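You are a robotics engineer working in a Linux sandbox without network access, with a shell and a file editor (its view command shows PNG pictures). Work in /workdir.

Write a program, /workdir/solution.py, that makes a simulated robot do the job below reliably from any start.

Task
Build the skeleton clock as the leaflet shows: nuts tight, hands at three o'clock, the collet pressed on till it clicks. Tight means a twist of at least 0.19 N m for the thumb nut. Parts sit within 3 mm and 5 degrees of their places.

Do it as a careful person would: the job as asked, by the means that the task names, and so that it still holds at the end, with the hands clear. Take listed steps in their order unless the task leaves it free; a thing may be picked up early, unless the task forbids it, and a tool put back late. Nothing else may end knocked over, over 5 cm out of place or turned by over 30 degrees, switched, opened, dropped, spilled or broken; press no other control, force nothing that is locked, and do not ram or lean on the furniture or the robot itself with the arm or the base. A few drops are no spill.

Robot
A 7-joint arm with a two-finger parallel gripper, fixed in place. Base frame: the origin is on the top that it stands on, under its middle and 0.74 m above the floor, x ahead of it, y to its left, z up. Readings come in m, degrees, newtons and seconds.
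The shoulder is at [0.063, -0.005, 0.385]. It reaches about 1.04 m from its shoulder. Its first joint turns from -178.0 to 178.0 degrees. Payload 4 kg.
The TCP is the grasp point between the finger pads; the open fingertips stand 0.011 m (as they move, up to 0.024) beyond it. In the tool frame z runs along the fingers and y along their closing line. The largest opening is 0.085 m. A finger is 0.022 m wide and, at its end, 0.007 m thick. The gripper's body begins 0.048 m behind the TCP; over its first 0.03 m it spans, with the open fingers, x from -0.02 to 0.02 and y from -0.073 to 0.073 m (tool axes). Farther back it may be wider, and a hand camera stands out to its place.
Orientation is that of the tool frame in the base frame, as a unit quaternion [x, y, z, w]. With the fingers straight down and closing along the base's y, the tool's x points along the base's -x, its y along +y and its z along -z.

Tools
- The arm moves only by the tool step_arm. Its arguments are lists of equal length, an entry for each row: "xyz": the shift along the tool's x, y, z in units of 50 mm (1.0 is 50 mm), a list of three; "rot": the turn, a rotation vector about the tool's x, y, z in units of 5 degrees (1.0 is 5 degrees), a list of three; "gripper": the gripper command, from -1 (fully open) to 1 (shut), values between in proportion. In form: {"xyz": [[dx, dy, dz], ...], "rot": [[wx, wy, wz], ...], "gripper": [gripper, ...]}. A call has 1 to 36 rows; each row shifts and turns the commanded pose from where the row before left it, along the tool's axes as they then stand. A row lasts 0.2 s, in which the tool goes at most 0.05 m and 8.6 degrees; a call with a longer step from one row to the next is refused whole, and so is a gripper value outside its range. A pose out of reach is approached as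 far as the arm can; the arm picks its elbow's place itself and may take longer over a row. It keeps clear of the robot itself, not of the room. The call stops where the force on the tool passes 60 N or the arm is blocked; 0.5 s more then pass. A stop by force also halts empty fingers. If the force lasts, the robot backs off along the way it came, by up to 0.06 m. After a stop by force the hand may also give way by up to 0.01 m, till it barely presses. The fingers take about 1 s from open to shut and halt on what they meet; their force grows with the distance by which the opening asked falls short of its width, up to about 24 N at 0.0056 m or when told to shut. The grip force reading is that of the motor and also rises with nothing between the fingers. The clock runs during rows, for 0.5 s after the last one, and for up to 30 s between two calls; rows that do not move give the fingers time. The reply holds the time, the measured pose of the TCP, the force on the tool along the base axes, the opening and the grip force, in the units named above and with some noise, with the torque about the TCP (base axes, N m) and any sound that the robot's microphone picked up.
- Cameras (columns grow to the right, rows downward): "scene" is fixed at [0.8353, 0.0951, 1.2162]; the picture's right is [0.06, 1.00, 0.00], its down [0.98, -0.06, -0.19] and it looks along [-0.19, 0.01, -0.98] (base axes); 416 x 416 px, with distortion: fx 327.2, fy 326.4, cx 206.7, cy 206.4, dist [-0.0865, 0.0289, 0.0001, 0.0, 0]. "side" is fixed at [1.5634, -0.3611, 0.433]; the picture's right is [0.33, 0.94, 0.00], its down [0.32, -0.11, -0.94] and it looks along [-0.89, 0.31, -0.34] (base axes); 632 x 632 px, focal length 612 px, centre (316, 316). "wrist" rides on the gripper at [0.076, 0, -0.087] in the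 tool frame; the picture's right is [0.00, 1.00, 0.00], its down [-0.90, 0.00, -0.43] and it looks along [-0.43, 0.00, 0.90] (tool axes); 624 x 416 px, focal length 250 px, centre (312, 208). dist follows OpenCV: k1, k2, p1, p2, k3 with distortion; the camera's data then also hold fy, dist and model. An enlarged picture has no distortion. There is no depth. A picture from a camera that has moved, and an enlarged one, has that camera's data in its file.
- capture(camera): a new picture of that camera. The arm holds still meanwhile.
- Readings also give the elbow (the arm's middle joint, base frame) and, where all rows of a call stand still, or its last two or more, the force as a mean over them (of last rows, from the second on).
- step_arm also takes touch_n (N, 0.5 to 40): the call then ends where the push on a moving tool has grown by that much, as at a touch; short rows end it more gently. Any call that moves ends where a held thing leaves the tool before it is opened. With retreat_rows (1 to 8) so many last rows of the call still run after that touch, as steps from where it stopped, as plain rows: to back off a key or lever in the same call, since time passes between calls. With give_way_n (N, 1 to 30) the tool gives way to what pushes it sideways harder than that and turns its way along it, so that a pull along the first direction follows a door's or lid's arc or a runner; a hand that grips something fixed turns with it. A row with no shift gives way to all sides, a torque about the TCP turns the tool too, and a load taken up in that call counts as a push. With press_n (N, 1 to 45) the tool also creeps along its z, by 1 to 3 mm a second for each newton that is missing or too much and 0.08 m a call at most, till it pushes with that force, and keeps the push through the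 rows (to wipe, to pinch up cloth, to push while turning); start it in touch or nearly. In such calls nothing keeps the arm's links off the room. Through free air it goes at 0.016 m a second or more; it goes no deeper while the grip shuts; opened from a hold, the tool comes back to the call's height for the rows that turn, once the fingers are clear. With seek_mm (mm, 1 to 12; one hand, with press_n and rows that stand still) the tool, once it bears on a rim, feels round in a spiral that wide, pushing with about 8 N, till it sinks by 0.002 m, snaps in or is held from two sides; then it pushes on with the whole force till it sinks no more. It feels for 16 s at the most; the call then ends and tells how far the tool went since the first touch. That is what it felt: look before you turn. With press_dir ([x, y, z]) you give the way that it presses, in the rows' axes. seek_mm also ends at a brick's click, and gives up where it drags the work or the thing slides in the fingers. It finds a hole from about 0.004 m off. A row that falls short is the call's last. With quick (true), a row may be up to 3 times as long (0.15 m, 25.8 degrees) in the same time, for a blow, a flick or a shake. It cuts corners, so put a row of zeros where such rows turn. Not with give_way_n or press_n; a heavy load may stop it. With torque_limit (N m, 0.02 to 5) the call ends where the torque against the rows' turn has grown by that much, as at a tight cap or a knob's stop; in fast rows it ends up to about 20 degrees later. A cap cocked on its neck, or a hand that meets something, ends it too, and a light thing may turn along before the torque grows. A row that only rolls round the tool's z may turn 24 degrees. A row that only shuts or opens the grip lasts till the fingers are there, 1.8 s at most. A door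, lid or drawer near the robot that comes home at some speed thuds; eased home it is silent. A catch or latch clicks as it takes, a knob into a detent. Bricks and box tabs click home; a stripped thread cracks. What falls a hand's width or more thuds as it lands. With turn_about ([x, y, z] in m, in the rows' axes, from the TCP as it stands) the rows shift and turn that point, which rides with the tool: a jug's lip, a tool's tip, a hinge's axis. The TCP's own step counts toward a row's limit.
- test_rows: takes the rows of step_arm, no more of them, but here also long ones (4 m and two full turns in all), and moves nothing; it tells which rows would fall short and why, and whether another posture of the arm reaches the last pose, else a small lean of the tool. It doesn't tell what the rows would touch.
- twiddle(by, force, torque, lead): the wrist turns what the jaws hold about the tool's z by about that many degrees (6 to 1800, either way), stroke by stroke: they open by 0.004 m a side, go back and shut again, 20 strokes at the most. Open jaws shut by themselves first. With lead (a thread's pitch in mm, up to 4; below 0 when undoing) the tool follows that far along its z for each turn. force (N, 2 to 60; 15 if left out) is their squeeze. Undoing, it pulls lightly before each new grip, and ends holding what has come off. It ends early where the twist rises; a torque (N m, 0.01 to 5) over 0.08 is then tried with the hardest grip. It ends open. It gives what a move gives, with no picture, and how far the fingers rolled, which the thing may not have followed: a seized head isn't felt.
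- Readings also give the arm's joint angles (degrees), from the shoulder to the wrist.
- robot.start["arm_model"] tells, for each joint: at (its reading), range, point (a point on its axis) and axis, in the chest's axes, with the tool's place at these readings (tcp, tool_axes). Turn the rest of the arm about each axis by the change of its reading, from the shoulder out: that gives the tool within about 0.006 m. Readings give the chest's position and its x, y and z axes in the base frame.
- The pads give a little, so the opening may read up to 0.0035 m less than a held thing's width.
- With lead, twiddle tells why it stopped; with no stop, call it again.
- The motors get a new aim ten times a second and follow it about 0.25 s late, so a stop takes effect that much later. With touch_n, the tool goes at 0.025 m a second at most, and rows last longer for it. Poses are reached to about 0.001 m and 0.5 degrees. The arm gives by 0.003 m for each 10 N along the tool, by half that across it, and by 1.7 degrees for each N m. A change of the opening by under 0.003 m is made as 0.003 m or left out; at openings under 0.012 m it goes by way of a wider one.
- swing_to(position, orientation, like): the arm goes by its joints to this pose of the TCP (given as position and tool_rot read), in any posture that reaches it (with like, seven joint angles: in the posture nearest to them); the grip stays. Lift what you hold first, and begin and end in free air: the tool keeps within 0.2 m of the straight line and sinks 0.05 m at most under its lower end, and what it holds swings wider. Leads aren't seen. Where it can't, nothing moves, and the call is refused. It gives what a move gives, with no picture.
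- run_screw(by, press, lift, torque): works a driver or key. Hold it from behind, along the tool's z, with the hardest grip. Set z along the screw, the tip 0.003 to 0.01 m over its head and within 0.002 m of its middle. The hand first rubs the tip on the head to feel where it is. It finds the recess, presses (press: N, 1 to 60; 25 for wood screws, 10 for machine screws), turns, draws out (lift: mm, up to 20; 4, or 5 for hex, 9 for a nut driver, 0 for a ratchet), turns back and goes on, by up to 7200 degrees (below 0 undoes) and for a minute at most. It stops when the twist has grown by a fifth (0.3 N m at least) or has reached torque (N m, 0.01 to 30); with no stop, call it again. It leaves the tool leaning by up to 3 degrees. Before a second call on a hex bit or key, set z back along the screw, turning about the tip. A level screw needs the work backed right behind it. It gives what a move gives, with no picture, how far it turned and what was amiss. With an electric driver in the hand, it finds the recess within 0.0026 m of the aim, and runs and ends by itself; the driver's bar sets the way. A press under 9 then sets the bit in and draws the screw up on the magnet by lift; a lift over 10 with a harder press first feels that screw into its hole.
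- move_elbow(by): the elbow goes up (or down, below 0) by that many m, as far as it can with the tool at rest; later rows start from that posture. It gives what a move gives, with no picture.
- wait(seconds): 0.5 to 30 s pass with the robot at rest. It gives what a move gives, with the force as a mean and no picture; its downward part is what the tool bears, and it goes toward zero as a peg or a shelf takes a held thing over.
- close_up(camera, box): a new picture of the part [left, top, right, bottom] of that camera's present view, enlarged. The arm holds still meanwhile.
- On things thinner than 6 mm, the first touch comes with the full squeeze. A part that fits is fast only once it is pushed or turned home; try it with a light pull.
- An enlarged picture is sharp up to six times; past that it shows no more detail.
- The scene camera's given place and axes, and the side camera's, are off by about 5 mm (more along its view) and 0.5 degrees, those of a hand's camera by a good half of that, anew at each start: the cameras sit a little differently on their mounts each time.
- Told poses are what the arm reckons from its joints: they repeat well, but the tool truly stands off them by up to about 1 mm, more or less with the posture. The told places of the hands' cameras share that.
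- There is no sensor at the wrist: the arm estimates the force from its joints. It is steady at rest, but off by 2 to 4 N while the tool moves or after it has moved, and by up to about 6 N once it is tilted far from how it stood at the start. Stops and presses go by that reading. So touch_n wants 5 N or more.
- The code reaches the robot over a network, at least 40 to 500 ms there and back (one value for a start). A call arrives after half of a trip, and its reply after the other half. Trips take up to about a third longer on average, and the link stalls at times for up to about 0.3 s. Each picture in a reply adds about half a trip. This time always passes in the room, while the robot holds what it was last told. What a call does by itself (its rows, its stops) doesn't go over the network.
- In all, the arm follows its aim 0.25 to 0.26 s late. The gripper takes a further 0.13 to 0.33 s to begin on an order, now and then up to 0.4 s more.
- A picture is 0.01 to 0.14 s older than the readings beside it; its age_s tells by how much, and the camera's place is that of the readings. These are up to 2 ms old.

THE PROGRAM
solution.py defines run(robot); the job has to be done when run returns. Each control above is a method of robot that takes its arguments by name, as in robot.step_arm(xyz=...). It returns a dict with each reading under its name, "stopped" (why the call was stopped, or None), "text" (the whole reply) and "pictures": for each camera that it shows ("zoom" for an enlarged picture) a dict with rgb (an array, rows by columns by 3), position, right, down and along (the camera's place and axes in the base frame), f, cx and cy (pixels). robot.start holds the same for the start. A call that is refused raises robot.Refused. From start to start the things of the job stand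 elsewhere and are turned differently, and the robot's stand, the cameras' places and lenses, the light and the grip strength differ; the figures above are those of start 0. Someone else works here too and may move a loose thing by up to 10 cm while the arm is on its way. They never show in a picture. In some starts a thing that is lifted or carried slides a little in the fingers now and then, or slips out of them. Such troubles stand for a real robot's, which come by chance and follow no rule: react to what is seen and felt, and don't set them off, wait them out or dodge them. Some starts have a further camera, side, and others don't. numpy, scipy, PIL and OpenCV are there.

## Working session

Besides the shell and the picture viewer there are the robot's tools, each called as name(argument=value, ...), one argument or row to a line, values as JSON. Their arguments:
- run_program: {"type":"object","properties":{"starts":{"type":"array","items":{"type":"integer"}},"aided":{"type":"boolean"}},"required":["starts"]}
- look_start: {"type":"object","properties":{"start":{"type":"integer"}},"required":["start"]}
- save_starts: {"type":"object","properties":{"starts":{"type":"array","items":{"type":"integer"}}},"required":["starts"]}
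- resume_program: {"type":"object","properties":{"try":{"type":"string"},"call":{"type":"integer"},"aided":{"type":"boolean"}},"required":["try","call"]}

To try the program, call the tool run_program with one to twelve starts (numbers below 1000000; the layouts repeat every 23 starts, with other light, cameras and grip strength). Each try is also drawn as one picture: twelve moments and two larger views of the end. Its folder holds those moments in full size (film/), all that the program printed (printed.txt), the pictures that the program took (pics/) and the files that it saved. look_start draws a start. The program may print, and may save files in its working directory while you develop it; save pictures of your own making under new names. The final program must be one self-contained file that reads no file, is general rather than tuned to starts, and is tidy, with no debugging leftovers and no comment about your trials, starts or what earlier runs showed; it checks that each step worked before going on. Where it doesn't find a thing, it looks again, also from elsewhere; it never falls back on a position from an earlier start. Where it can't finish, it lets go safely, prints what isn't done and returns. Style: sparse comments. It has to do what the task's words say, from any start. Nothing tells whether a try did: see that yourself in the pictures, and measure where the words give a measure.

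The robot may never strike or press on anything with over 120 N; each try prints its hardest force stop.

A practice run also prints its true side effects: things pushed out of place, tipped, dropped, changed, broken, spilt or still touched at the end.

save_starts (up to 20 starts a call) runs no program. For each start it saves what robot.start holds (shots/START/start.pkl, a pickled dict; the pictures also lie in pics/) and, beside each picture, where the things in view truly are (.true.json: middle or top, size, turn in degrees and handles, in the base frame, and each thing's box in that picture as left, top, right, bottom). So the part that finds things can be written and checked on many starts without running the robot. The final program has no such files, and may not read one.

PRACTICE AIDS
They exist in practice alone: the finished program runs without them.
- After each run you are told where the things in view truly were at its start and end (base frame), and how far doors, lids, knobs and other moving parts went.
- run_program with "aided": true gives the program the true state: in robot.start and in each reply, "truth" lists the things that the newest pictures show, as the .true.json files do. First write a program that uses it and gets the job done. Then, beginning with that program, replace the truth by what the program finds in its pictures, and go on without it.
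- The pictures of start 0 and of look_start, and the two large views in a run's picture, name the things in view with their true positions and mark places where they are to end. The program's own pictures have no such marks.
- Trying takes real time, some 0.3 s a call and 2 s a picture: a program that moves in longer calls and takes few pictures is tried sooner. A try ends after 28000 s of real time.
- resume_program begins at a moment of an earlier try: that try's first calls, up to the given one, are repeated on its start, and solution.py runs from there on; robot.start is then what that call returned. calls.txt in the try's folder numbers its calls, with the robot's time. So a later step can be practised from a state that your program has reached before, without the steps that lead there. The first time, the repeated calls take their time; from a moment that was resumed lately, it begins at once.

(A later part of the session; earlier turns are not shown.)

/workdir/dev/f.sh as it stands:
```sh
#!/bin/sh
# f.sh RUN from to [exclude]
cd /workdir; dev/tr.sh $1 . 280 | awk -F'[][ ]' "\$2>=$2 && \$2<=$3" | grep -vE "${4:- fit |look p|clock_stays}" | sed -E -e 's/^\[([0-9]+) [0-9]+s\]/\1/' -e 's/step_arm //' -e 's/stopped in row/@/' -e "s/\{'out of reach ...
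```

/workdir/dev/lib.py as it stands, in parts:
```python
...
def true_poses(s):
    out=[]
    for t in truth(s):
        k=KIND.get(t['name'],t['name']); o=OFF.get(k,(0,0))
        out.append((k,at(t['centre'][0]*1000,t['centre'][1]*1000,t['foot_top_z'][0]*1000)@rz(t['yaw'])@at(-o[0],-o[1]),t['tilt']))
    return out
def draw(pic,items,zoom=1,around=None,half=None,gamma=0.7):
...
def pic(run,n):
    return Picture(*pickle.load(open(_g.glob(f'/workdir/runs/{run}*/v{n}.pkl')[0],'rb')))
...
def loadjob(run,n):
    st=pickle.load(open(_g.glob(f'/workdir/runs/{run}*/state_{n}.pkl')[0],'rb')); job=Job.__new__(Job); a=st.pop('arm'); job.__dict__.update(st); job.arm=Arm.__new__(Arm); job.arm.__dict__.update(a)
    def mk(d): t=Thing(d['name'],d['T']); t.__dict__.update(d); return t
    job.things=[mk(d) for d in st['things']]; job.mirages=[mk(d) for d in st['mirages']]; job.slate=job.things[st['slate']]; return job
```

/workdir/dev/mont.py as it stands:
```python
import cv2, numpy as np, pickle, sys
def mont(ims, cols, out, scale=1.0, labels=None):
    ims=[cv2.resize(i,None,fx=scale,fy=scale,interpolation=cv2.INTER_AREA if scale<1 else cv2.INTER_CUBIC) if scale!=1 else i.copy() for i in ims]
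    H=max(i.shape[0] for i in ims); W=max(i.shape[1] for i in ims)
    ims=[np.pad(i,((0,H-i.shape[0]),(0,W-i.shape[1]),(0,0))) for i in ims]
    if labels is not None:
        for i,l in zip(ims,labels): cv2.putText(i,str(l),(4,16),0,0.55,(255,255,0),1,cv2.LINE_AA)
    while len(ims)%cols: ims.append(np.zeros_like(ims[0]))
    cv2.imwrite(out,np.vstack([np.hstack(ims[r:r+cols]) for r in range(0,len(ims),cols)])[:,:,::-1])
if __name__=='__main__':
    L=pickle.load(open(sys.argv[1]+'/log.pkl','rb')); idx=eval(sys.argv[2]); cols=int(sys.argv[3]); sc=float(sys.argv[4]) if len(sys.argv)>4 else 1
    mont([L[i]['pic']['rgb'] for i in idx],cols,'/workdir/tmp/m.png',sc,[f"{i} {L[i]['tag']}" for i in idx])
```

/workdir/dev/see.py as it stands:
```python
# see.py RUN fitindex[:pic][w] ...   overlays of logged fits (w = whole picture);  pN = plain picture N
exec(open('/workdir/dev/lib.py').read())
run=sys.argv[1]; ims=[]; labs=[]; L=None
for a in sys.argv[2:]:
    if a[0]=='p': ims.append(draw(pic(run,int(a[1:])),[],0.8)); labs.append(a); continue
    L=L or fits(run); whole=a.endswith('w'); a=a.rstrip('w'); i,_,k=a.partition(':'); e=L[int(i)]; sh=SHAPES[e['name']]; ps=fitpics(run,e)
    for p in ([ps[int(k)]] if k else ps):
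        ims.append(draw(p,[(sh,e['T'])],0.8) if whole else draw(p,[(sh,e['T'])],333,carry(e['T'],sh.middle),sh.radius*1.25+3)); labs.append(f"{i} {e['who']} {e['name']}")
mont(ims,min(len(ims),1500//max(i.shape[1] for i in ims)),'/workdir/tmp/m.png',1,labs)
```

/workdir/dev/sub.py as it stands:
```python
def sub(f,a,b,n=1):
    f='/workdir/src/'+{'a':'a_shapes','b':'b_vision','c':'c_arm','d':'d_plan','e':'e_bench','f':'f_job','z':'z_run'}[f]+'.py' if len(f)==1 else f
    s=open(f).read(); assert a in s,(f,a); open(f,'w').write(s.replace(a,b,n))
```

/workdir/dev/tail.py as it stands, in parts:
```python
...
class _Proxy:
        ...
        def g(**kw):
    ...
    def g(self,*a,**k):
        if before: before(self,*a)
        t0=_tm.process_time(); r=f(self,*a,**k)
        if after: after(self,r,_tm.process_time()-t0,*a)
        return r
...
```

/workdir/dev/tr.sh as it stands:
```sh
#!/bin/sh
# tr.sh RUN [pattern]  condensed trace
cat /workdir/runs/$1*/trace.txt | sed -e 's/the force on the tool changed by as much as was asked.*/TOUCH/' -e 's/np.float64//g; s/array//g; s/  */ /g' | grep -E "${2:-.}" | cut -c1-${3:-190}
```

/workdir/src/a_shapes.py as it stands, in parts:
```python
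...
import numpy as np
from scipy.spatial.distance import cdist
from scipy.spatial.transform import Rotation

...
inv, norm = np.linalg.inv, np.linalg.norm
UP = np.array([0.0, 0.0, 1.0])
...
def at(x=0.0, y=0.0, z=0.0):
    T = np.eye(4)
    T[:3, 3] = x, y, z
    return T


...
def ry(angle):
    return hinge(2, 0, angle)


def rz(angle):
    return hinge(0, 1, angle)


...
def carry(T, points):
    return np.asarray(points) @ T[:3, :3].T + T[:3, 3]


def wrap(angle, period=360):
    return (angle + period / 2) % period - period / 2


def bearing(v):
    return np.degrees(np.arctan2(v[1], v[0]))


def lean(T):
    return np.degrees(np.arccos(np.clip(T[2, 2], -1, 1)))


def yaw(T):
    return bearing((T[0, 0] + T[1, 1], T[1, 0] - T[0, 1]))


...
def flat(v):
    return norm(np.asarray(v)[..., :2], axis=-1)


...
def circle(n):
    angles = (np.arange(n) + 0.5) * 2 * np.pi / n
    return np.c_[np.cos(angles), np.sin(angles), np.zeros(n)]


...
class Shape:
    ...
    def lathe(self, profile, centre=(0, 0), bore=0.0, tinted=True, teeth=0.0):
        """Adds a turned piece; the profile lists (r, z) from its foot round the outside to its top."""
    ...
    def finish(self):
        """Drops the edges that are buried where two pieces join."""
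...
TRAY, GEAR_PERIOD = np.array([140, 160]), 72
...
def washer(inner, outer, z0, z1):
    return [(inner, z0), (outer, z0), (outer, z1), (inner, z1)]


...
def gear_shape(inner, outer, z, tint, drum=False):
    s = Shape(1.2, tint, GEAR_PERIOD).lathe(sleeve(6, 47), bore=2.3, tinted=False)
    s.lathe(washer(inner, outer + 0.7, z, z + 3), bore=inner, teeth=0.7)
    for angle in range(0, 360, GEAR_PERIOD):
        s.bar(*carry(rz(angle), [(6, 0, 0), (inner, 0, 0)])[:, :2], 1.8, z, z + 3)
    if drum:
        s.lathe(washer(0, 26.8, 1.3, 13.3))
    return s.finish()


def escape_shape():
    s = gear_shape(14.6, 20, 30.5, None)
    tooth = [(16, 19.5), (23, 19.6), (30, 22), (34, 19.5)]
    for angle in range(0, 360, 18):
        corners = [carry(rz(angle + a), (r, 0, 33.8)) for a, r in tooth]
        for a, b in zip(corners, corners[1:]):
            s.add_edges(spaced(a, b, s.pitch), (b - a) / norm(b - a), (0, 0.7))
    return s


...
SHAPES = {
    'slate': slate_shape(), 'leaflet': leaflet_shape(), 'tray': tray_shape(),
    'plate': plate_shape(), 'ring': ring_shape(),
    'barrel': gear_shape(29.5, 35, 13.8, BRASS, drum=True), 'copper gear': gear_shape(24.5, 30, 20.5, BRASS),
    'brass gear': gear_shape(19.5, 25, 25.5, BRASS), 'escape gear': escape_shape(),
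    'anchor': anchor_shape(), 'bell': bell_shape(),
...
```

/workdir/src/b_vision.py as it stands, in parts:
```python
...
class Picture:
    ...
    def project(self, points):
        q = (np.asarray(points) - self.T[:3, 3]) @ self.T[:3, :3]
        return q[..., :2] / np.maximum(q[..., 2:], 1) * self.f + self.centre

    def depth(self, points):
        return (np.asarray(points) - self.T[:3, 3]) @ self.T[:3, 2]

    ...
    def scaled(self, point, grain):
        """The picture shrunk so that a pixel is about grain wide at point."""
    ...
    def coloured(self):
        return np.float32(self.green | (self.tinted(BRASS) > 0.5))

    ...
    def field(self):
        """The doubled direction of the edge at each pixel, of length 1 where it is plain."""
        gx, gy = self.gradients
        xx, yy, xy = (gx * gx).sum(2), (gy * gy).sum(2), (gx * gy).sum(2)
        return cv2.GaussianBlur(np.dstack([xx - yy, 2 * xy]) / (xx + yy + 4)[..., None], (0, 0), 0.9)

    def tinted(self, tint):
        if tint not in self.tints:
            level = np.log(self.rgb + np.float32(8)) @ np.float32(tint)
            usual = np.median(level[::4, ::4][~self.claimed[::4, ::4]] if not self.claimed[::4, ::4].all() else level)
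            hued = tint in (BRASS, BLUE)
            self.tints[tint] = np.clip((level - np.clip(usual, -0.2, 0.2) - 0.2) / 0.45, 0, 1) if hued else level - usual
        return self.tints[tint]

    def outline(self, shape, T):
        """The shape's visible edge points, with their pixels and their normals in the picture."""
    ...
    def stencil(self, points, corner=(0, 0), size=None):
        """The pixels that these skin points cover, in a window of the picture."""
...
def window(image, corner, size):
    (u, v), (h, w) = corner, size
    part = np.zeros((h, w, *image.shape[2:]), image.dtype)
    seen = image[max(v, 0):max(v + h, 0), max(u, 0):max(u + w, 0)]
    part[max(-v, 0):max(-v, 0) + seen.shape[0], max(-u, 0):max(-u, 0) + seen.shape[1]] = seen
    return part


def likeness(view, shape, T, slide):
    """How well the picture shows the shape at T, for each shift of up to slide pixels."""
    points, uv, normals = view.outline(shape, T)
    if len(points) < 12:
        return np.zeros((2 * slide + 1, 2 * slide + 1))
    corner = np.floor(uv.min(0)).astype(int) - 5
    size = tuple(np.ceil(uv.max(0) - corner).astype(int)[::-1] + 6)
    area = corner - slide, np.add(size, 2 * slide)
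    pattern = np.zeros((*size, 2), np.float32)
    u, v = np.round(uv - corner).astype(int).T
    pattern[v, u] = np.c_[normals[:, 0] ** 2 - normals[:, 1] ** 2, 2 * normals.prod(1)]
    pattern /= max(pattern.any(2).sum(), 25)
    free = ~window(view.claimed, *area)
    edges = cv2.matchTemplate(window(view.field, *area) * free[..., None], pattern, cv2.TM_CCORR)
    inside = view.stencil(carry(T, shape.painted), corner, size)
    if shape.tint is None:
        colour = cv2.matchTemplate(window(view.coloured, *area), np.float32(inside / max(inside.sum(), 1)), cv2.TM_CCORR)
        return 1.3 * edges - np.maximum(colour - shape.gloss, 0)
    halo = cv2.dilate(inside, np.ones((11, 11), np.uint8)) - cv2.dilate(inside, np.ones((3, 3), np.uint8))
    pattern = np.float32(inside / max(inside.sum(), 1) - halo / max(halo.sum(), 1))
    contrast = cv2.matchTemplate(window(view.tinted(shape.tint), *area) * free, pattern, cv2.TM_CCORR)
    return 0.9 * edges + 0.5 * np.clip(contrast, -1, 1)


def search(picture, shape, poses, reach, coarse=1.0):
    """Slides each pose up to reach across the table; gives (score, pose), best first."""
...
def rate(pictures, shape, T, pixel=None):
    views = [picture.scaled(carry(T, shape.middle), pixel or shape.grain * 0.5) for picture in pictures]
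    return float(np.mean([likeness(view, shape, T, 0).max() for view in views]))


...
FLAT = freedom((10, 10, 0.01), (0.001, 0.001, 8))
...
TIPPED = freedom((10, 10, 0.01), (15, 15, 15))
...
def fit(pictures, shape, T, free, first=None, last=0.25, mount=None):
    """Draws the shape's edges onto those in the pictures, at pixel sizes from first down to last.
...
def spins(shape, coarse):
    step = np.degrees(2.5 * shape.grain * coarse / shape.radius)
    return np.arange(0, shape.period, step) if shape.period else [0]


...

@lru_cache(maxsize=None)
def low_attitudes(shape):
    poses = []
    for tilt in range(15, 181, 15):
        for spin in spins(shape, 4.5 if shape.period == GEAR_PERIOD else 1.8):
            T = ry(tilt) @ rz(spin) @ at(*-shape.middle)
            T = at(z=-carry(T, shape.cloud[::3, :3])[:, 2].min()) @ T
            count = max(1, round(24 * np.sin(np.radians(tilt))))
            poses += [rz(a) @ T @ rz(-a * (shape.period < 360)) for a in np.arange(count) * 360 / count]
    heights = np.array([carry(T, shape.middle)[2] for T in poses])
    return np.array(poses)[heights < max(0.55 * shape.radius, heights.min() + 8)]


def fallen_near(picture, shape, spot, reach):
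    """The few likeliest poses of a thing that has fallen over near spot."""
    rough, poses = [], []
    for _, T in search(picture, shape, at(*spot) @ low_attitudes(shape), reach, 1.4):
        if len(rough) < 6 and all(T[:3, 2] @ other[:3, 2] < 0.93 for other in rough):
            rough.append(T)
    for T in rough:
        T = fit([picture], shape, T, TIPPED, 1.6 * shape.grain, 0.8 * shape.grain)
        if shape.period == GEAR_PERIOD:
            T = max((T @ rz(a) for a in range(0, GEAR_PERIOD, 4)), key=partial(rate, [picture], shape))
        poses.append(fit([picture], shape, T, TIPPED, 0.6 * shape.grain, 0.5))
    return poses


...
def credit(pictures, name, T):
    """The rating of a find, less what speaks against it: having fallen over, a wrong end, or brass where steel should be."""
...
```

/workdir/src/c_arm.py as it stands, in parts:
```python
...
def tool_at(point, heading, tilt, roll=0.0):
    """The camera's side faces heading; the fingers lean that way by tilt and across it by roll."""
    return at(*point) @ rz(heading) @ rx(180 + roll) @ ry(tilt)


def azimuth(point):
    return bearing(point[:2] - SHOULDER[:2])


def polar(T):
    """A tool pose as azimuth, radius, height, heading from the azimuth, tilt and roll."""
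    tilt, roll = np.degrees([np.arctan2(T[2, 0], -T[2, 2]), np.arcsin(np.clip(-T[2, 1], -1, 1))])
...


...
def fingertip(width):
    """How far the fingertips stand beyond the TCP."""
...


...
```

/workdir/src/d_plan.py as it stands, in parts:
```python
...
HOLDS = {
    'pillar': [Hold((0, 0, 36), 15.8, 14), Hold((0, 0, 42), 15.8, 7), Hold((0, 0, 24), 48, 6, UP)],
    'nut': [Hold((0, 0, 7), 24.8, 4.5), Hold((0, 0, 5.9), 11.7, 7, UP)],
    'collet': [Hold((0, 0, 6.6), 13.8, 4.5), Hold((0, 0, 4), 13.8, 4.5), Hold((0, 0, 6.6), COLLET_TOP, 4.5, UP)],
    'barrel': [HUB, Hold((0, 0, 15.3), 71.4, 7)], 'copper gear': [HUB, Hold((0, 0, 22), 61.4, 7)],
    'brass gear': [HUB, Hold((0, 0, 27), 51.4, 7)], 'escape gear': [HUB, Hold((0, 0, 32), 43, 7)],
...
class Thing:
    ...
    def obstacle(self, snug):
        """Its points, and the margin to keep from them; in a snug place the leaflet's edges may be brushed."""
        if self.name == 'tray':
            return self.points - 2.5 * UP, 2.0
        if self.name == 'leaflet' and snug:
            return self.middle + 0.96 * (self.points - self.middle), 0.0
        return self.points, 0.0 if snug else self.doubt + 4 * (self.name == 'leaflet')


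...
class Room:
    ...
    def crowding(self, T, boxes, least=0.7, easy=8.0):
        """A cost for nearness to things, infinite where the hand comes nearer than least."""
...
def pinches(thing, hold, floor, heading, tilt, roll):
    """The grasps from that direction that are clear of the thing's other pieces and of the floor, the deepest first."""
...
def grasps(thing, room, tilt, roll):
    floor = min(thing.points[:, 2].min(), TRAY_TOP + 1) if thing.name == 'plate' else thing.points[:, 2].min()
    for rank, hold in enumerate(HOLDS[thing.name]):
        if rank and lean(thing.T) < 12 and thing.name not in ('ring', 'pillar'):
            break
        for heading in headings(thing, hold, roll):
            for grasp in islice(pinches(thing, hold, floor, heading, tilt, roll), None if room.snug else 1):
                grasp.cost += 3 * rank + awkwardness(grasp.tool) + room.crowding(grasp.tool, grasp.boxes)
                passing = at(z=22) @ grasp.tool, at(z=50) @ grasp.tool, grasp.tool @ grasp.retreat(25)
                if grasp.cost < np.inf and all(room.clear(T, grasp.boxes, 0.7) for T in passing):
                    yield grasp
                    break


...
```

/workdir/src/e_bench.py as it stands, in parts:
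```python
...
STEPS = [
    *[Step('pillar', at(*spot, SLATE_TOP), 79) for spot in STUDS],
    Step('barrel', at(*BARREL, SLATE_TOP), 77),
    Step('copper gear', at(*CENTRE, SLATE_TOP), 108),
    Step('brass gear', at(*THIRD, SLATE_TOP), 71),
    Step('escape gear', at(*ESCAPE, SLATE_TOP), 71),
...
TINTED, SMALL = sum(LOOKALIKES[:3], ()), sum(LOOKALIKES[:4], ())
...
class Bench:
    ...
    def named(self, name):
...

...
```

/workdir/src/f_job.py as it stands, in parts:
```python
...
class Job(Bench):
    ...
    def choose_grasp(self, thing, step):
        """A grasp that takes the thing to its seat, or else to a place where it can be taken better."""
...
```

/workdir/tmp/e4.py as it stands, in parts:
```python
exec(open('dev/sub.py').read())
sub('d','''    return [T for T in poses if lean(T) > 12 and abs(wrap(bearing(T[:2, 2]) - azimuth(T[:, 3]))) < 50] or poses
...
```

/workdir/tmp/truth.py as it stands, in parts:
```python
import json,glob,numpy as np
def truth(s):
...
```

View /workdir/tmp/m.png

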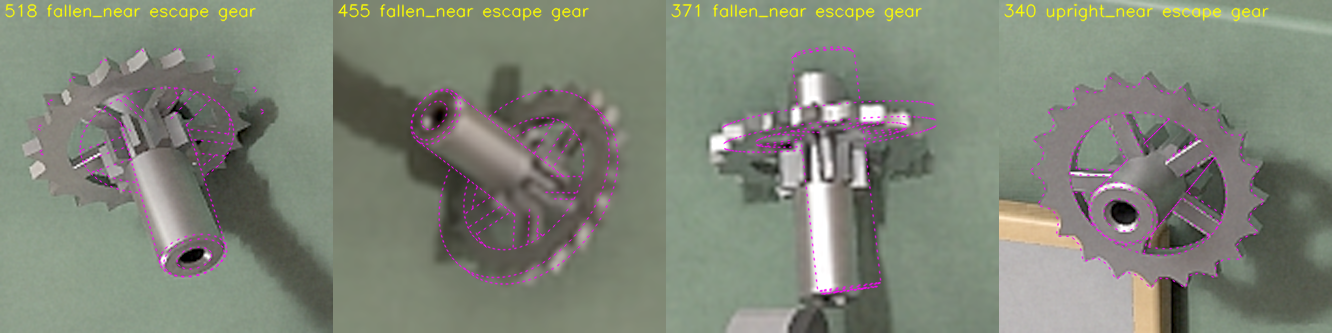

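View /workdir/tmp/m2.png

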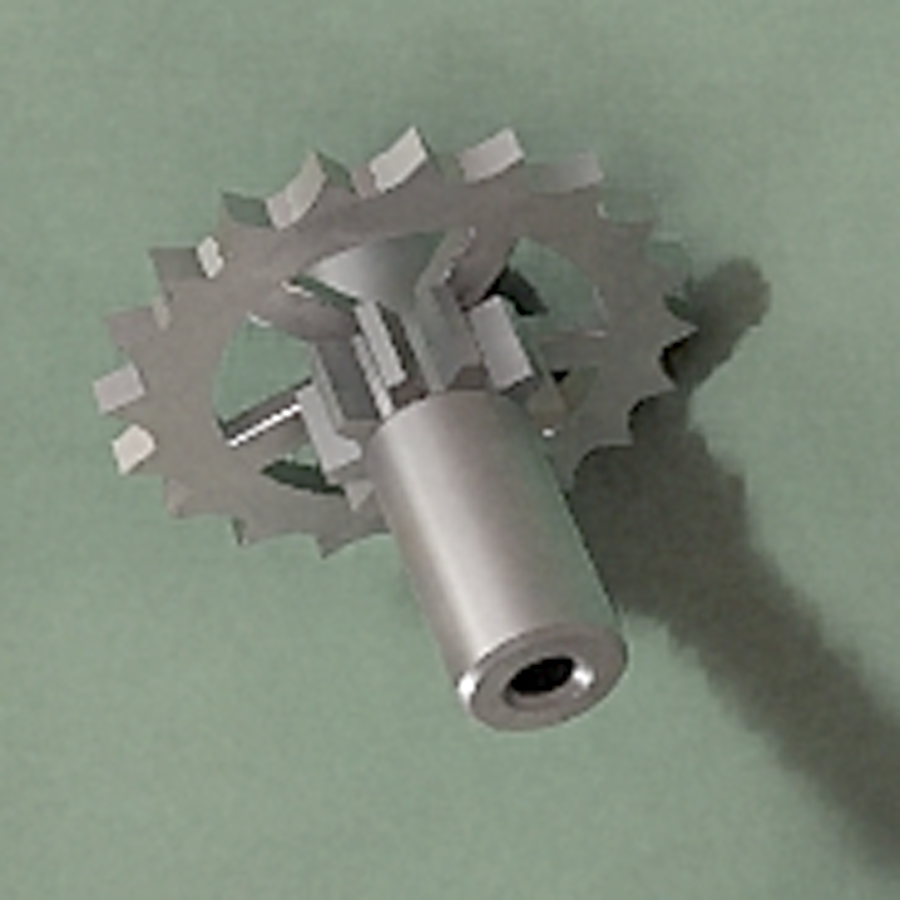

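```bash
cd /workdir; cp -r src src_028; cat > tmp/e1.py <<'E'
exec(open('dev/sub.py').read())
sub('a',"""from scipy.spatial.distance import cdist
""","""from scipy.spatial import ConvexHull
from scipy.spatial.distance import cdist
""")
sub('a',"""    if drum:
        s.lathe(washer(0, 26.8, 1.3, 13.3))
    return s.finish()""","""    if drum:
        return s.lathe(washer(0, 26.8, 1.3, 13.3)).finish()
    return s.lathe(washer(0, 8.5, z - 7.5, z - 1), tinted=False, teeth=99).finish()""")
sub('b',"""@lru_cache(maxsize=None)
def low_attitudes(shape):
    poses = []
    for tilt in range(15, 181, 15):
        for spin in spins(shape, 4.5 if shape.period == GEAR_PERIOD else 1.8):
            T = ry(tilt) @ rz(spin) @ at(*-shape.middle)
            T = at(z=-carry(T, shape.cloud[::3, :3])[:, 2].min()) @ T
            count = max(1, round(24 * np.sin(np.radians(tilt))))
            poses += [rz(a) @ T @ rz(-a * (shape.period < 360)) for a in np.arange(count) * 360 / count]
    heights = np.array([carry(T, shape.middle)[2] for T in poses])
    return np.array(poses)[heights < max(0.55 * shape.radius, heights.min() + 8)]
""","""def tumbled(shape, tilt, spin, count):
    \"\"\"The shape on the ground in that attitude, facing up to count ways.\"\"\"
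    T = ry(tilt) @ rz(spin) @ at(*-shape.middle)
    T = at(z=-carry(T, shape.cloud[::3, :3])[:, 2].min()) @ T
    count = max(1, round(count * (1 if shape.period == 360 else np.sin(np.radians(tilt)))))
    return [rz(a) @ T @ rz(-a * (shape.period < 360)) for a in np.arange(count) * 360 / count]


@lru_cache(maxsize=None)
def lying_poses(shape):
    \"\"\"The poses in which the shape lies still on a flat top, other than upright.\"\"\"
    faces = ConvexHull(shape.cloud[:, :3] - shape.cloud[:, :3].mean(0)).equations
    downs, found = faces[np.argsort(-faces[:, 3]), :3], []
    if shape.period < 360:
        downs = np.c_[flat(downs), 0 * downs[:, 1], downs[:, 2]]
    for i, down in enumerate(downs):
        if down[2] > -0.99 and (downs[:i] @ down < 0.95).all():
            found += tumbled(shape, np.degrees(np.arccos(-down[2])), -bearing(down), min(48, 2 * shape.radius))
    return np.array(found)


@lru_cache(maxsize=None)
def leaning_poses(shape):
    poses = [T for tilt in range(15, 181, 15) for spin in spins(shape, 9 if shape.period == GEAR_PERIOD else 1.8)
             for T in tumbled(shape, tilt, spin, 20)]
    heights = np.array([carry(T, shape.middle)[2] for T in poses])
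    return np.array(poses)[heights < max(0.55 * shape.radius, heights.min() + 8)]
""")
sub('b',"""    rough, poses = [], []
    for _, T in search(picture, shape, at(*spot) @ low_attitudes(shape), reach, 1.4):
        if len(rough) < 6 and all(T[:3, 2] @ other[:3, 2] < 0.93 for other in rough):
            rough.append(T)
    for T in rough:
        T = fit([picture], shape, T, TIPPED, 1.6 * shape.grain, 0.8 * shape.grain)
        if shape.period == GEAR_PERIOD:
            T = max((T @ rz(a) for a in range(0, GEAR_PERIOD, 4)), key=partial(rate, [picture], shape))
        poses.append(fit([picture], shape, T, TIPPED, 0.6 * shape.grain, 0.5))
    return poses
""","""    poses = []
    for attitudes, free, coarse in ((lying_poses, FLAT, 0.9), (leaning_poses, TIPPED, 1.4)):
        rough = []
        for _, T in search(picture, shape, at(*spot) @ attitudes(shape), reach, coarse):
            if len(rough) < 4 and all(T[:3, 2] @ other[:3, 2] < 0.93 for other in rough):
                rough.append(T)
        for T in rough:
            T = fit([picture], shape, T, free, coarse * shape.grain, 0.8 * shape.grain)
            if shape.period == GEAR_PERIOD:
                T = max((T @ rz(a) for a in range(0, GEAR_PERIOD, 4)), key=partial(rate, [picture], shape))
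            poses.append(fit([picture], shape, T, TIPPED, 0.6 * shape.grain, 0.5))
    return poses
""")
E
python3 tmp/e1.py; cat > tmp/q1.py <<'E'
exec(open('/workdir/dev/lib.py').read())
for n in SMALL:
    P=lying_poses(SHAPES[n]); print(n,len(P),len(leaning_poses(SHAPES[n])),sorted({round(lean(T)) for T in P}))
run='028_start28'; sh=SHAPES['escape gear']; ims=[];labs=[]
for n in (175,177,187,189):
    p=pic(run,n); t=time.time(); r=sorted([(credit([p],'escape gear',T),i,T) for i,T in enumerate(fallen_near(p,sh,(680,-80,0),24))],key=lambda x:-x[0])
    print(n,'%.1fs'%(time.time()-t),[(round(s,2),i,round(lean(T))) for s,i,T in r],carry(r[0][2],sh.middle))
    ims.append(draw(p,[(sh,r[0][2])],370,np.array([676,-87,20]),40)); labs.append(str(n))
mont(ims,4,'/workdir/tmp/m.png',1,labs)
E
python3 tmp/q1.py
```

```text
pillar 49 58 [90, 180]
nut 40 151 [28, 90, 180]
collet 33 151 [43, 90, 171]
barrel 122 104 [55, 90, 135, 180]
copper gear 112 224 [39, 90, 137, 180]
brass gear 119 302 [52, 90, 138, 180]
anchor 480 740 [62, 90, 122, 140, 180]
hour hand 322 3680 [45, 90, 165]
minute hand 240 5840 [45, 90, 171]
escape gear 124 302 [64, 90, 139, 180]
bell 79 52 [113, 134, 180]
175 2.3s [(np.float64(0.54), 1, 91), (np.float64(0.5), 5, 93), (np.float64(0.36), 4, 121), (np.float64(0.21), 6, 90), (np.float64(0.2), 3, 90), (np.float64(0.2), 7, 106), (np.float64(0.19), 2, 90), (np.float64(0.16), 0, 91)] [656.27 -91.98  20.69]
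177 2.3s [(np.float64(0.22), 0, 138), (np.float64(0.17), 1, 65), (np.float64(0.08), 4, 124), (np.float64(0.08), 3, 92), (np.float64(0.06), 2, 91), (np.float64(0.01), 6, 105), (np.float64(-0.02), 5, 151), (np.float64(-0.06), 7, 95)] [676.61 -88.59  21.18]
187 2.4s [(np.float64(0.38), 0, 137), (np.float64(0.37), 4, 138), (np.float64(0.18), 1, 62), (np.float64(0.17), 5, 120), (np.float64(0.16), 2, 91), (np.float64(0.14), 3, 137), (np.float64(0.12), 7, 93), (np.float64(0.07), 6, 163)] [700.49 -82.63  21.18]
189 2.5s [(np.float64(0.31), 0, 139), (np.float64(0.3), 4, 141), (np.float64(0.2), 7, 60), (np.float64(0.16), 1, 64), (np.float64(0.14), 6, 118), (np.float64(0.07), 3, 65), (np.float64(0.05), 2, 89), (np.float64(0.0), 5, 148)] [676.13 -87.78  21.18]
```

View /workdir/tmp/m.png

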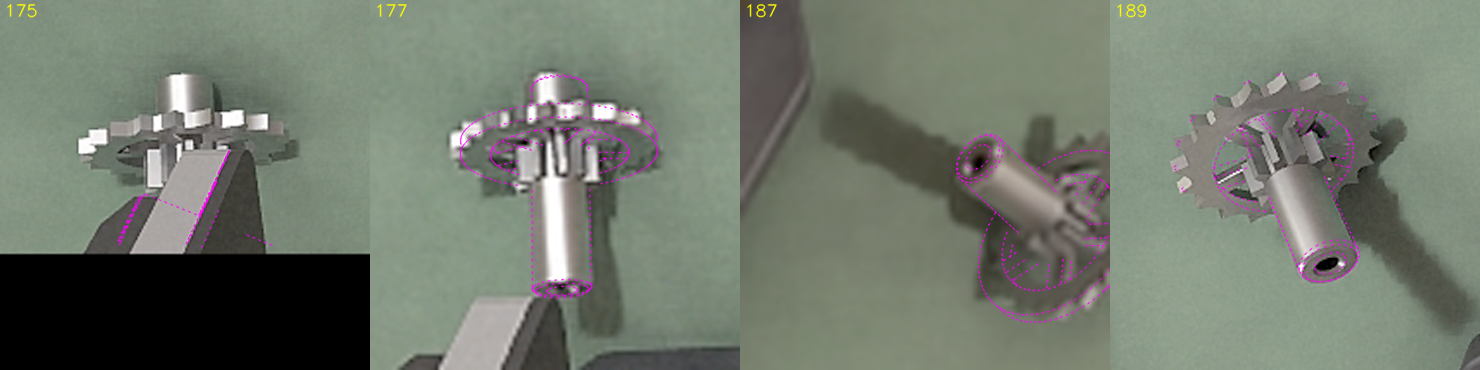

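```bash
cd /workdir; cat > tmp/q1.py <<'E'
exec(open('/workdir/dev/lib.py').read())
run='028_start28'; sh=SHAPES['escape gear']; ims=[];labs=[]
for n in (177,189):
    p=pic(run,n); T=fallen_near(p,sh,(680,-80,0),24)[0]
    view=p.scaled(carry(T,sh.middle),0.6)
    pts,uv,nm=view.outline(sh,T); u,v=np.round(uv).astype(int).T
    e=(view.field[v,u]*np.c_[nm[:,0]**2-nm[:,1]**2,2*nm.prod(1)]).sum(1)
    ins=view.stencil(carry(T,sh.painted))>0
    print(n,view.depth(T[:3,3])/view.f,'edges',e.mean(),'col',view.coloured[ins].mean(),rate([p],sh,T))
    c=np.round(view.project(carry(T,sh.middle))).astype(int)-55
    a=cv2.resize(window(view.rgb,c,(110,110)),None,fx=4,fy=4,interpolation=cv2.INTER_NEAREST)
    for (x,y),s in zip((uv-c+.5)*4,e): cv2.circle(a,(int(x),int(y)),2,(0,255,0) if s>0.35 else (255,255,0) if s>0 else (255,0,0),-1)
    b=cv2.resize(window(np.uint8(view.coloured*255),c,(110,110)),None,fx=4,fy=4,interpolation=cv2.INTER_NEAREST)
    ims+=[a,np.dstack([b]*3)]; labs+=[str(n)]*2
mont(ims,4,'/workdir/tmp/m.png',1,labs)
E
python3 tmp/q1.py
```

```text
177 0.8033279315335031 edges 0.19678279987926744 col 0.20521173 0.25919443368911743
189 0.5535731351054178 edges 0.2653487946795198 col 0.15965419 0.3476123511791229
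```

View /workdir/tmp/m.png

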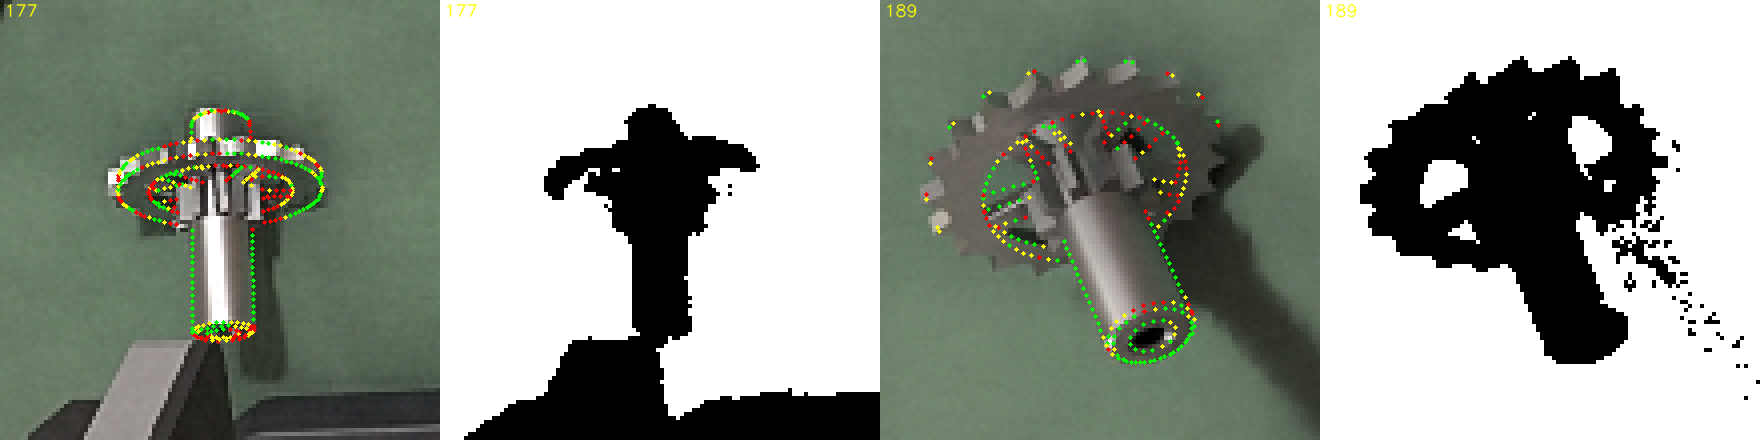

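```bash
cd /workdir; cat > tmp/e1.py <<'E'
exec(open('dev/sub.py').read())
sub('a',"""    for angle in range(0, 360, 18):
        corners = [carry(rz(angle + a), (r, 0, 33.8)) for a, r in tooth]""","""    for angle, z in product(range(0, 360, 18), (30.3, 33.8)):
        corners = [carry(rz(angle + a), (r, 0, z)) for a, r in tooth]""")
sub('b',"""    if shape.tint is None:
        colour = cv2.matchTemplate(window(view.coloured, *area), np.float32(inside / max(inside.sum(), 1)), cv2.TM_CCORR)
        return 1.3 * edges - np.maximum(colour - shape.gloss, 0)
    halo = cv2.dilate(inside, np.ones((11, 11), np.uint8)) - cv2.dilate(inside, np.ones((3, 3), np.uint8))
    pattern = np.float32(inside / max(inside.sum(), 1) - halo / max(halo.sum(), 1))
    contrast = cv2.matchTemplate(window(view.tinted(shape.tint), *area) * free, pattern, cv2.TM_CCORR)
""","""    halo = cv2.dilate(inside, np.ones((11, 11), np.uint8)) - cv2.dilate(inside, np.ones((3, 3), np.uint8))
    inside, halo = (np.float32(mask / max(mask.sum(), 1)) for mask in (inside, halo))
    if shape.tint is None:
        within, around = (cv2.matchTemplate(window(view.coloured, *area), mask, cv2.TM_CCORR) for mask in (inside, halo))
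        return 1.3 * edges - np.maximum(within - shape.gloss, 0) + 0.5 * np.maximum(around - within - 0.4, 0)
    contrast = cv2.matchTemplate(window(view.tinted(shape.tint), *area) * free, inside - halo, cv2.TM_CCORR)
""")
E
python3 tmp/e1.py; cat > tmp/q1.py <<'E'
exec(open('/workdir/dev/lib.py').read())
run='028_start28'; sh=SHAPES['escape gear']; ims=[];labs=[]
for n in (177,187,189):
    p=pic(run,n); t=time.time(); r=sorted([(credit([p],'escape gear',T),i,T) for i,T in enumerate(fallen_near(p,sh,(680,-80,0),24))],key=lambda x:-x[0])
    print(n,'%.1fs'%(time.time()-t),[('%.2f'%s,i,round(lean(T))) for s,i,T in r],carry(r[0][2],sh.middle), 'bell %.2f'%max(credit([p],'bell',T) for T in fallen_near(p,SHAPES['bell'],(680,-80,0),24)))
E
python3 tmp/q1.py; dev/f.sh 028_start30 388 390 'xx' 150 | grep -v fallen_near; python3 dev/see.py 028_start30 p390 p392
```

```text
177 3.4s [('0.38', 4, 123), ('0.38', 0, 138), ('0.24', 2, 92), ('0.20', 1, 65), ('0.14', 6, 142), ('0.13', 3, 92), ('0.10', 7, 92), ('0.08', 5, 105)] [681.43 -90.8   22.91] bell 0.31
187 3.7s [('0.60', 4, 138), ('0.59', 0, 138), ('0.42', 1, 60), ('0.29', 5, 120), ('0.24', 2, 91), ('0.23', 3, 62), ('0.18', 7, 163), ('0.09', 6, 125)] [700.18 -81.94  21.7 ] bell 0.25
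189 3.5s [('0.60', 0, 136), ('0.37', 4, 141), ('0.24', 6, 73), ('0.19', 2, 64), ('0.17', 1, 65), ('0.15', 7, 118), ('0.14', 5, 147), ('0.09', 3, 89)] [676.99 -87.87  21.18] bell 0.20
388 look p388 f 395
388 fit confirm ring #507 [ 577.3 -136.8 68.6] yaw 49.8 lean 0.1 moved [-0.3 -0.1 0.2] 0.5 score 1.16
388 fit confirm ring #508 [ 577.3 -136.9 68.8] yaw 49.8 lean 0.0 moved [-0. -0.2 0. ] 0.5 score 1.16
388 fit confirm ring #509 [ 577.4 -137. 72.1] yaw 49.9 lean 1.5 moved [ 0. -0.4 -0.2] 1.6 score 1.08
388 fit confirm ring #510 [ 577.5 -137. 75.8] yaw 49.6 lean 0.6 moved [ 0.2 -0.3 0. ] 0.7 score 1.00
388 confirm ring OK [-0.2 -0.1 -0.1] yaw 0.7 lean 0.1
388 STEP hour hand cpu 205
389 10 [753.1 -79.1 111.7] F [ 1.2 -2. 0.5] w 60.0 [ -4 72 9 36 -9 73 -54] 
390 look p390 f 557
390 fit upright_near anchor #511 [814.4 -83.3 -0. ] yaw 70.3 lean 0.0 moved [-0.1 -0.3 -0. ] 1.6 score 0.25
390 fit upright_near hour hand #512 [822.5 -63. 0. ] yaw -65.3 lean 0.0 moved [-0.8 0.5 0. ] 3.6 score 1.22
390 fit upright_near minute hand #513 [822.4 -63.1 0. ] yaw -65.1 lean 0.0 moved [0.1 0.7 0. ] 0.6 score 0.80
390 identified 1s hour hand [822.5 -63. 0. ] lean 0 1.22 1
390 SETBACK no way to take the hour hand
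390 STEP hour hand cpu 211
```

View /workdir/tmp/m.png

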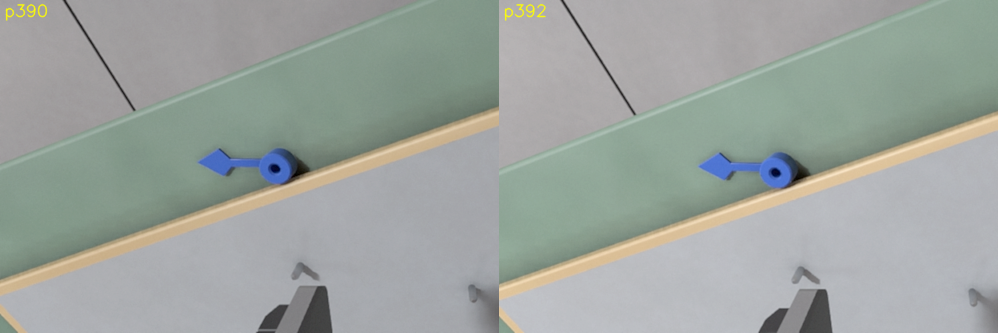

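```bash
cd /workdir; cat > tmp/q2.py <<'E'
exec(open('/workdir/dev/lib.py').read())
job=loadjob('028_start30',390)
th=job.named('hour hand')[0]
for t in job.named('tray'): print(t.T[:3,3],yaw(t.T),t.doubt,'boss in tray',carry(inv(t.T),th.T[:3,3]),'hand yaw in tray',wrap(yaw(th.T)-yaw(t.T)))
print([(k,T[:3,3],yaw(T)) for k,T,_ in true_poses(7) if k in('hour hand',)])
print(polar(tool_at(th.T[:3,3],0,0)))
room=job.room(th,True)
for tilt in (0,5,10,20,30):
  for h in range(-150,151,15):
    hold=HOLDS['hour hand'][0]
    L=list(pinches(th,hold,0,azimuth(th.middle)+h,tilt,0))
    ok=[room.crowding(g.tool,g.boxes)<np.inf for g in L]
    if L and (any(ok) or tilt==0): print(tilt,h,len(L),ok)
E
python3 tmp/q2.py
```

```text
[726.99  78.37  -0.  ] 45.02510771458698 1.0 boss in tray [ -32.54 -167.46    0.  ] hand yaw in tray -110.3313048103118
[ 327.06 -314.14   -0.  ] 45.08560975906092 1.0 boss in tray [ 527.62 -173.52    0.  ] hand yaw in tray -110.39180685478576
[('hour hand', array([822.95, -62.55,   0.  ]), np.float64(-65.0))]
[ -4.72 765.06   0.     4.72   0.    -0.  ]
```

```bash
cd /workdir; cat > tmp/e1.py <<'E'
exec(open('dev/sub.py').read())
sub('d',"""            return self.points - 2.5 * UP, 2.0
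""","""            return (self.points - 0.5 * UP, 0.0) if snug else (self.points - 2.5 * UP, 2.0)
""")
sub('d',"""        if rank and lean(thing.T) < 12 and thing.name not in ('ring', 'pillar'):
            break""","""        if rank and lean(thing.T) < 12 and thing.name not in ('ring', 'pillar') and not room.snug:
            break""")
E
python3 tmp/e1.py; cat > tmp/q2.py <<'E'
exec(open('/workdir/dev/lib.py').read())
job=loadjob('028_start30',390)
th=job.named('hour hand')[0]
st=[s for s in STEPS if s.name==th.name][0]
for dy in (0,0.5,1.0):
    th.T=at(*carry(rz(45),(0,0.5*(dy>0),0)))@th.T; t=time.time()
    try: g=job.choose_grasp(th,st); print('%.1fs'%(time.time()-t),g.cost,polar(g.tool),g.hold,carry(g.held,g.hold.point)-(0,0,fingertip(g.hold.width)),g.aside)
    except Setback as e: print(e)
E
python3 tmp/q2.py;  dev/f.sh 028_start37 180 252 ' fit |look p|clock_stays' 170
```

```text
4.3s 19.701515593903466 [ -4.73 765.18  30.84 -44.43  15.    -0.  ] Hold(point=(0, 0, 8.3), width=14, depth=3, normal=None) [-6. -0. -3.] False
4.5s 20.397791795162473 [ -4.75 765.31  32.06 -44.39  15.    -0.  ] Hold(point=(0, 0, 8.3), width=14, depth=3, normal=None) [-7.  0. -2.] False
4.8s 21.20453607926677 [ -4.72 764.92  32.06 -44.39  15.    -0.  ] Hold(point=(0, 0, 8.3), width=14, depth=3, normal=None) [-7. -0. -2.] False
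180 confirm escape gear OK [-1.1 0.4 -0.9] yaw 60.3 lean 0.1
180 STEP anchor cpu 138
181 12 [738.4 49. 143. ] F [ 0. -2.2 0.8] w 60.1 [ 6 66 7 44 -6 70 -21] 
182 identified 1s anchor [788.5 117.4 9. ] lean 0 1.03 1
182 grasp 2.9s cost 13.5 [ 9.3 736.7 69.2 -44.7 5. -0. ] -> [ 1. 425.1 77.4 119.9 5. -0. ] hold at [ 0. 0. -4.5] 
183 10 [705.6 79.7 133. ] F [ 0.5 -0.7 2.1] w 60.1 [ 12 62 13 56 -12 64 -51] 
185 8 [783.1 121.2 106.2] F [0.8 0.1 1.6] w 31.9 [ 14 75 12 29 -8 72 -44] 
186 SETBACK the views of the anchor disagree
186 STEP anchor cpu 143
187 8 [737.9 47.4 143.1] F [ 1. -0.8 -0.3] w 60.1 [ 6 66 7 44 -7 71 -21] 
188 SETBACK the anchor is not where it was
189 7 [736.9 47.2 189.7] F [ 1. -0.3 -1.3] w 60.1 [ 6 62 7 42 -7 76 -21] 
190 discover 4s fallen MISSING ['anchor']
191 33 [ 196.9 -194.4 449.1] F [ 1.4 -0.5 0.3] w 60.1 [-23 -12 25 108 5 83 -9] 
200 overview p200
200 discover 3s leaflet:1.30 
200 discover 1s MISSING ['anchor']
200 discover 8s fallen anchor:0.77/88@719,107 
201 31 [652. 27.2 133.8] F [ 0.1 -0.3 1.5] w 60.1 [ 6 54 8 73 -8 54 -18] 
203 10 [713.8 184.9 127.1] F [-0.7 -2. 0.3] w 60.1 [ 19 67 9 45 -9 69 -33] 
204 identified 26s anchor [718. 109.2 10.8] lean 87 0.79 2
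204 grasp 2.2s cost 139.1 [ 9.4 622. 35.9 -0.2 -5. -0. ] -> [ 40.7 623. 30.8 -92. -5. -0. ] hold at [ 7. -0. -2.] ASIDE
205 10 [677.5 103.8 91.6] F [-0.3 -1.9 0.2] w 31.9 [11 65 4 55 -4 64 2] 
206 grasp 2.9s cost 138.1 [ 9.4 622. 36.3 -0.4 -5. -0. ] -> [ 48.4 623.2 30.4 -92. -5. -0. ] hold at [ 7. 0. -2.] ASIDE
207 3 [675.8 102.9 74.4] F [ 0.5 0.3 -0.7] w 18.7 [11 67 4 56 -4 63 2] 
208 3 [675.9 102.8 74.6] F [ 0.5 0.2 -0.8] w 18.7 [11 67 4 56 -4 63 2] 
209 3 [676.6 103.2 73.5] F [ 0.5 0.4 -0.3] w 18.7 [11 67 4 56 -4 63 2] 
210 3 [676. 102.9 73.7] F [1.1 0.6 0. ] w 18.7 [11 67 4 56 -4 62 2] 
211 9 T [673. 103.2 36.2] F [-1. -2.1 1.9] w 18.7 [11 70 4 56 -4 59 2] 
212 3 [673. 101.5 36.4] F [-0.8 -1.1 1.2] w 18.7 [11 70 4 56 -4 59 2] 
213 3 [672.1 102.5 36.6] F [ 0.4 -0.8 0.2] w 18.7 [11 70 4 57 -4 59 2] 
214 3 [672.9 103. 36.3] F [-0.2 -0.7 0.9] w 18.7 [11 70 4 57 -4 59 2] 
215 1 [673.2 102.4 36.7] F [-0.2 -2.1 -0.1] w 12.1 [11 70 4 57 -4 58 2] 
216 3 [673.2 102.4 58.8] F [ 2.1 -0.7 -1.6] w 12.1 [11 67 4 57 -4 60 2] 
217 20 [473.3 466.6 66.4] F [ 0.6 -1.9 0.2] w 12.1 [ 52 64 13 65 -21 53 -77] 
218 gauged anchor [ 0.5 0.6 -0.9] [ 1.2 0.6 -0.9] 0.89 
219 3 [473.3 467.4 54.6] F [ 0.4 -1.2 0.2] w 12.1 [ 52 66 13 63 -21 55 -78] 
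220 16 T [474.3 468.3 27.5] F [ 1.5 -0.9 2.3] w 12.1 [ 51 69 13 62 -22 53 -77] @ 10: TOUCH
221 9 T [474.2 468.3 27.5] F [ 1.7 -2.1 1.1] w 12.1 [ 51 69 13 62 -22 53 -77] @ 3: TOUCH
221 release at [262.8 427.6 3.1]
222 1 [473.4 467.4 27.2] F [ 2.5 -0.5 0. ] w 18.7 [ 51 69 13 63 -22 52 -77] 
223 7 [478.2 464.7 84.2] F [ 0.1 -0.7 -0.3] w 18.7 [ 51 63 13 63 -20 58 -78] 
223 STEP anchor cpu 199
224 13 [448.9 527.9 122. ] F [ 0.5 -0.4 0. ] w 60.1 [ 55 63 4 54 -4 63 -35] 
226 11 [538.1 378.7 111.4] F [ 1.2 -2. 0.8] w 60.1 [36 58 -4 68 4 53 6] 
227 identified 15s anchor [506.8 434.7 6.6] lean 90 0.92 2
227 grasp 4.7s cost 110.9 [ 45.7 623.5 26.7 88.9 0. -0. ] -> [ 46.1 612.5 26.8 0.4 0. -0. ] hold at [ 0. -0. -4.5] ASIDE
228 27 [495. 446.3 87. ] F [ 0.6 -1.4 1.3] w 31.9 [ 35 64 -24 64 26 56 74] 
229 grasp 4.5s cost 109.5 [ 45.7 623.2 26.3 88.8 0. -0. ] -> [ 55.8 612.5 26.5 0.4 0. -0. ] hold at [ 0. 0. -4.5] ASIDE
230 3 [494.3 446.7 68.1] F [ 1.7 -0.2 0.4] w 19.1 [ 36 66 -23 64 26 54 73] 
231 10 T [494.2 446.9 26. ] F [ 1.4 -0.5 2.9] w 19.1 [ 36 70 -22 63 27 52 73] 
232 1 [494.1 447. 26.6] F [0.9 0.2 2.7] w 12.1 [ 36 70 -22 63 27 52 73] 
233 3 [494.7 446.9 48.7] F [-1. -1.7 -0.8] w 12.1 [ 36 68 -23 64 27 54 73] 
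234 17 [403.8 506.9 62.4] F [-0.6 -1.4 1.2] w 12.1 [53 63 -5 68 5 49 -2] 
235 gauged anchor [ 0.4 -0. -0.5] [0.2 0. 0.5] 0.95 
236 3 [403.8 506.8 51.4] F [1.2 0. 1.8] w 12.1 [53 64 -5 68 5 48 -2] 
237 16 T [403.8 507.4 26.5] F [ 1.2 -1.9 1.8] w 11.7 [53 67 -5 67 5 46 -2] @ 9: TOUCH
238 10 T [403.6 507.6 26.5] F [ 1.2 -2.5 0.3] w 11.7 [53 67 -5 67 5 46 -2] @ 3: TOUCH
238 release at [204.3 538.7 6.2]
239 1 [403.9 507.1 26.3] F [ 1.3 -2.2 -0.4] w 18.5 [53 67 -5 67 5 46 -2] 
240 8 [403.7 506.2 86.8] F [ 2.1 -0.7 1.4] w 18.5 [53 61 -5 68 5 51 -2] 
240 STEP anchor cpu 225
241 8 [466.8 456.1 123.6] F [ 1.8 -1.1 1.1] w 60.1 [46 57 -6 68 6 55 4] 
243 10 [325.7 551. 118.2] F [ 0.7 -1.1 5.8] w 60.5 [ 62 58 -5 68 5 55 -11] 
244 16 [405.4 413.2 376.8] F [ 0.5 -0.4 2. ] w 60.1 [47 33 -5 66 3 80 -2] 
245 move_elbow 0 {'by': 0.2} [405.4 413.2 376.8] F [ 0.4 -0.5 2.1] w 60.1 [47 33 -5 66 3 80 -2] OOR 'row 1'}
246 16 [325.2 551. 118.2] F [ 0.4 -2.3 8.9] w 60.5 [ 62 58 -5 68 5 54 -11] 
246 SETBACK the arm did not get there
247 7 [326.2 549.6 186.7] F [ 1.4 -0.5 0.5] w 60.1 [ 62 52 -5 65 5 62 -11] 
248 14 [406.1 414.1 380.4] F [1.7 0.9 2.2] w 60.1 [48 33 -5 66 3 81 -2] 
249 move_elbow 0 {'by': 0.2} [406. 414.1 380.2] F [1.6 0.9 2.2] w 60.1 [48 33 -5 66 3 81 -2] OOR 'row 1'}
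250 14 [325.3 551. 190.6] F [ 0.2 -1.1 0.9] w 60.1 [ 61 52 -6 65 5 63 -11] 
251 discover 0s fallen MISSING ['anchor']
252 22 [198.1 196.8 450.2] F [ 1.5 -0.6 1. ] w 60.1 [ 50 -10 -4 107 -1 83 2] 
```

```bash
cd /workdir; ls runs/028_start37*/v2[4-6]*.pkl; cat > tmp/q2.py <<'E'
exec(open('/workdir/dev/lib.py').read())
job=loadjob('028_start37',240)
for t in job.things:
    if not t.fitted: print(t.name,t.T[:3,3],'%.0f'%yaw(t.T),t.doubt,end=' | ')
p=pic('028_start37',261)
im=draw(p,[(t.shape,t.T) for t in job.things if t.name in('leaflet','tray','anchor')],0.55)
u=p.project(np.array([325,551,118]))*0.55; cv2.circle(im,(int(u[0]),int(u[1])),6,(255,0,0),2)
cv2.imwrite('tmp/m2.png',im[...,::-1])
E
python3 tmp/q2.py; python3 dev/see.py 028_start37 p242 p251
```

```text
runs/028_start37/v242.pkl
runs/028_start37/v25.pkl
runs/028_start37/v251.pkl
runs/028_start37/v261.pkl
runs/028_start37/v264.pkl
runs/028_start37/v266.pkl
runs/028_start37/v268.pkl
slate [535.62 -64.96   0.23] 35 0.0 | tray [ 325.88 -247.31    0.  ] 44 1.0 | tray [727.96 149.57  -0.  ] 45 1.0 | ring [724.45 300.26   9.  ] 101 5.0 | plate [ 260.27 -263.48   21.  ] 45 1.0 | minute hand [876.64 156.96   9.  ] 45 1.0 | hour hand [955.71  85.35   0.  ] 43 5.0 | nut [ 386.89 -242.58    9.  ] -0 5.0 | nut [ 603.58 -201.9     0.  ] -0 5.0 | nut [ 430.06 -200.5     9.  ] -0 5.0 | nut [ 541.35 -325.37    0.  ] 0 5.0 | collet [ 456.56 -386.96    0.  ] -0 5.0 | bell [ 343.89 -396.5     8.75] -0 5.0 | peg [306.58 -82.44   9.04] 0 0.5 | peg [ 323.83 -146.61    9.11] 0 0.5 | peg [ 286.35 -154.39    9.21] 0 0.5 | peg [593.54 163.74  10.02] 45 0.5 | peg [660.66  96.48   9.98] 45 0.5 | peg [717.32  25.67   9.8 ] 45 0.5 | leaflet [382.51 109.99   0.  ] 44 5.0 | anchor [395.25 493.79   6.52] -63 1.5 | 
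```

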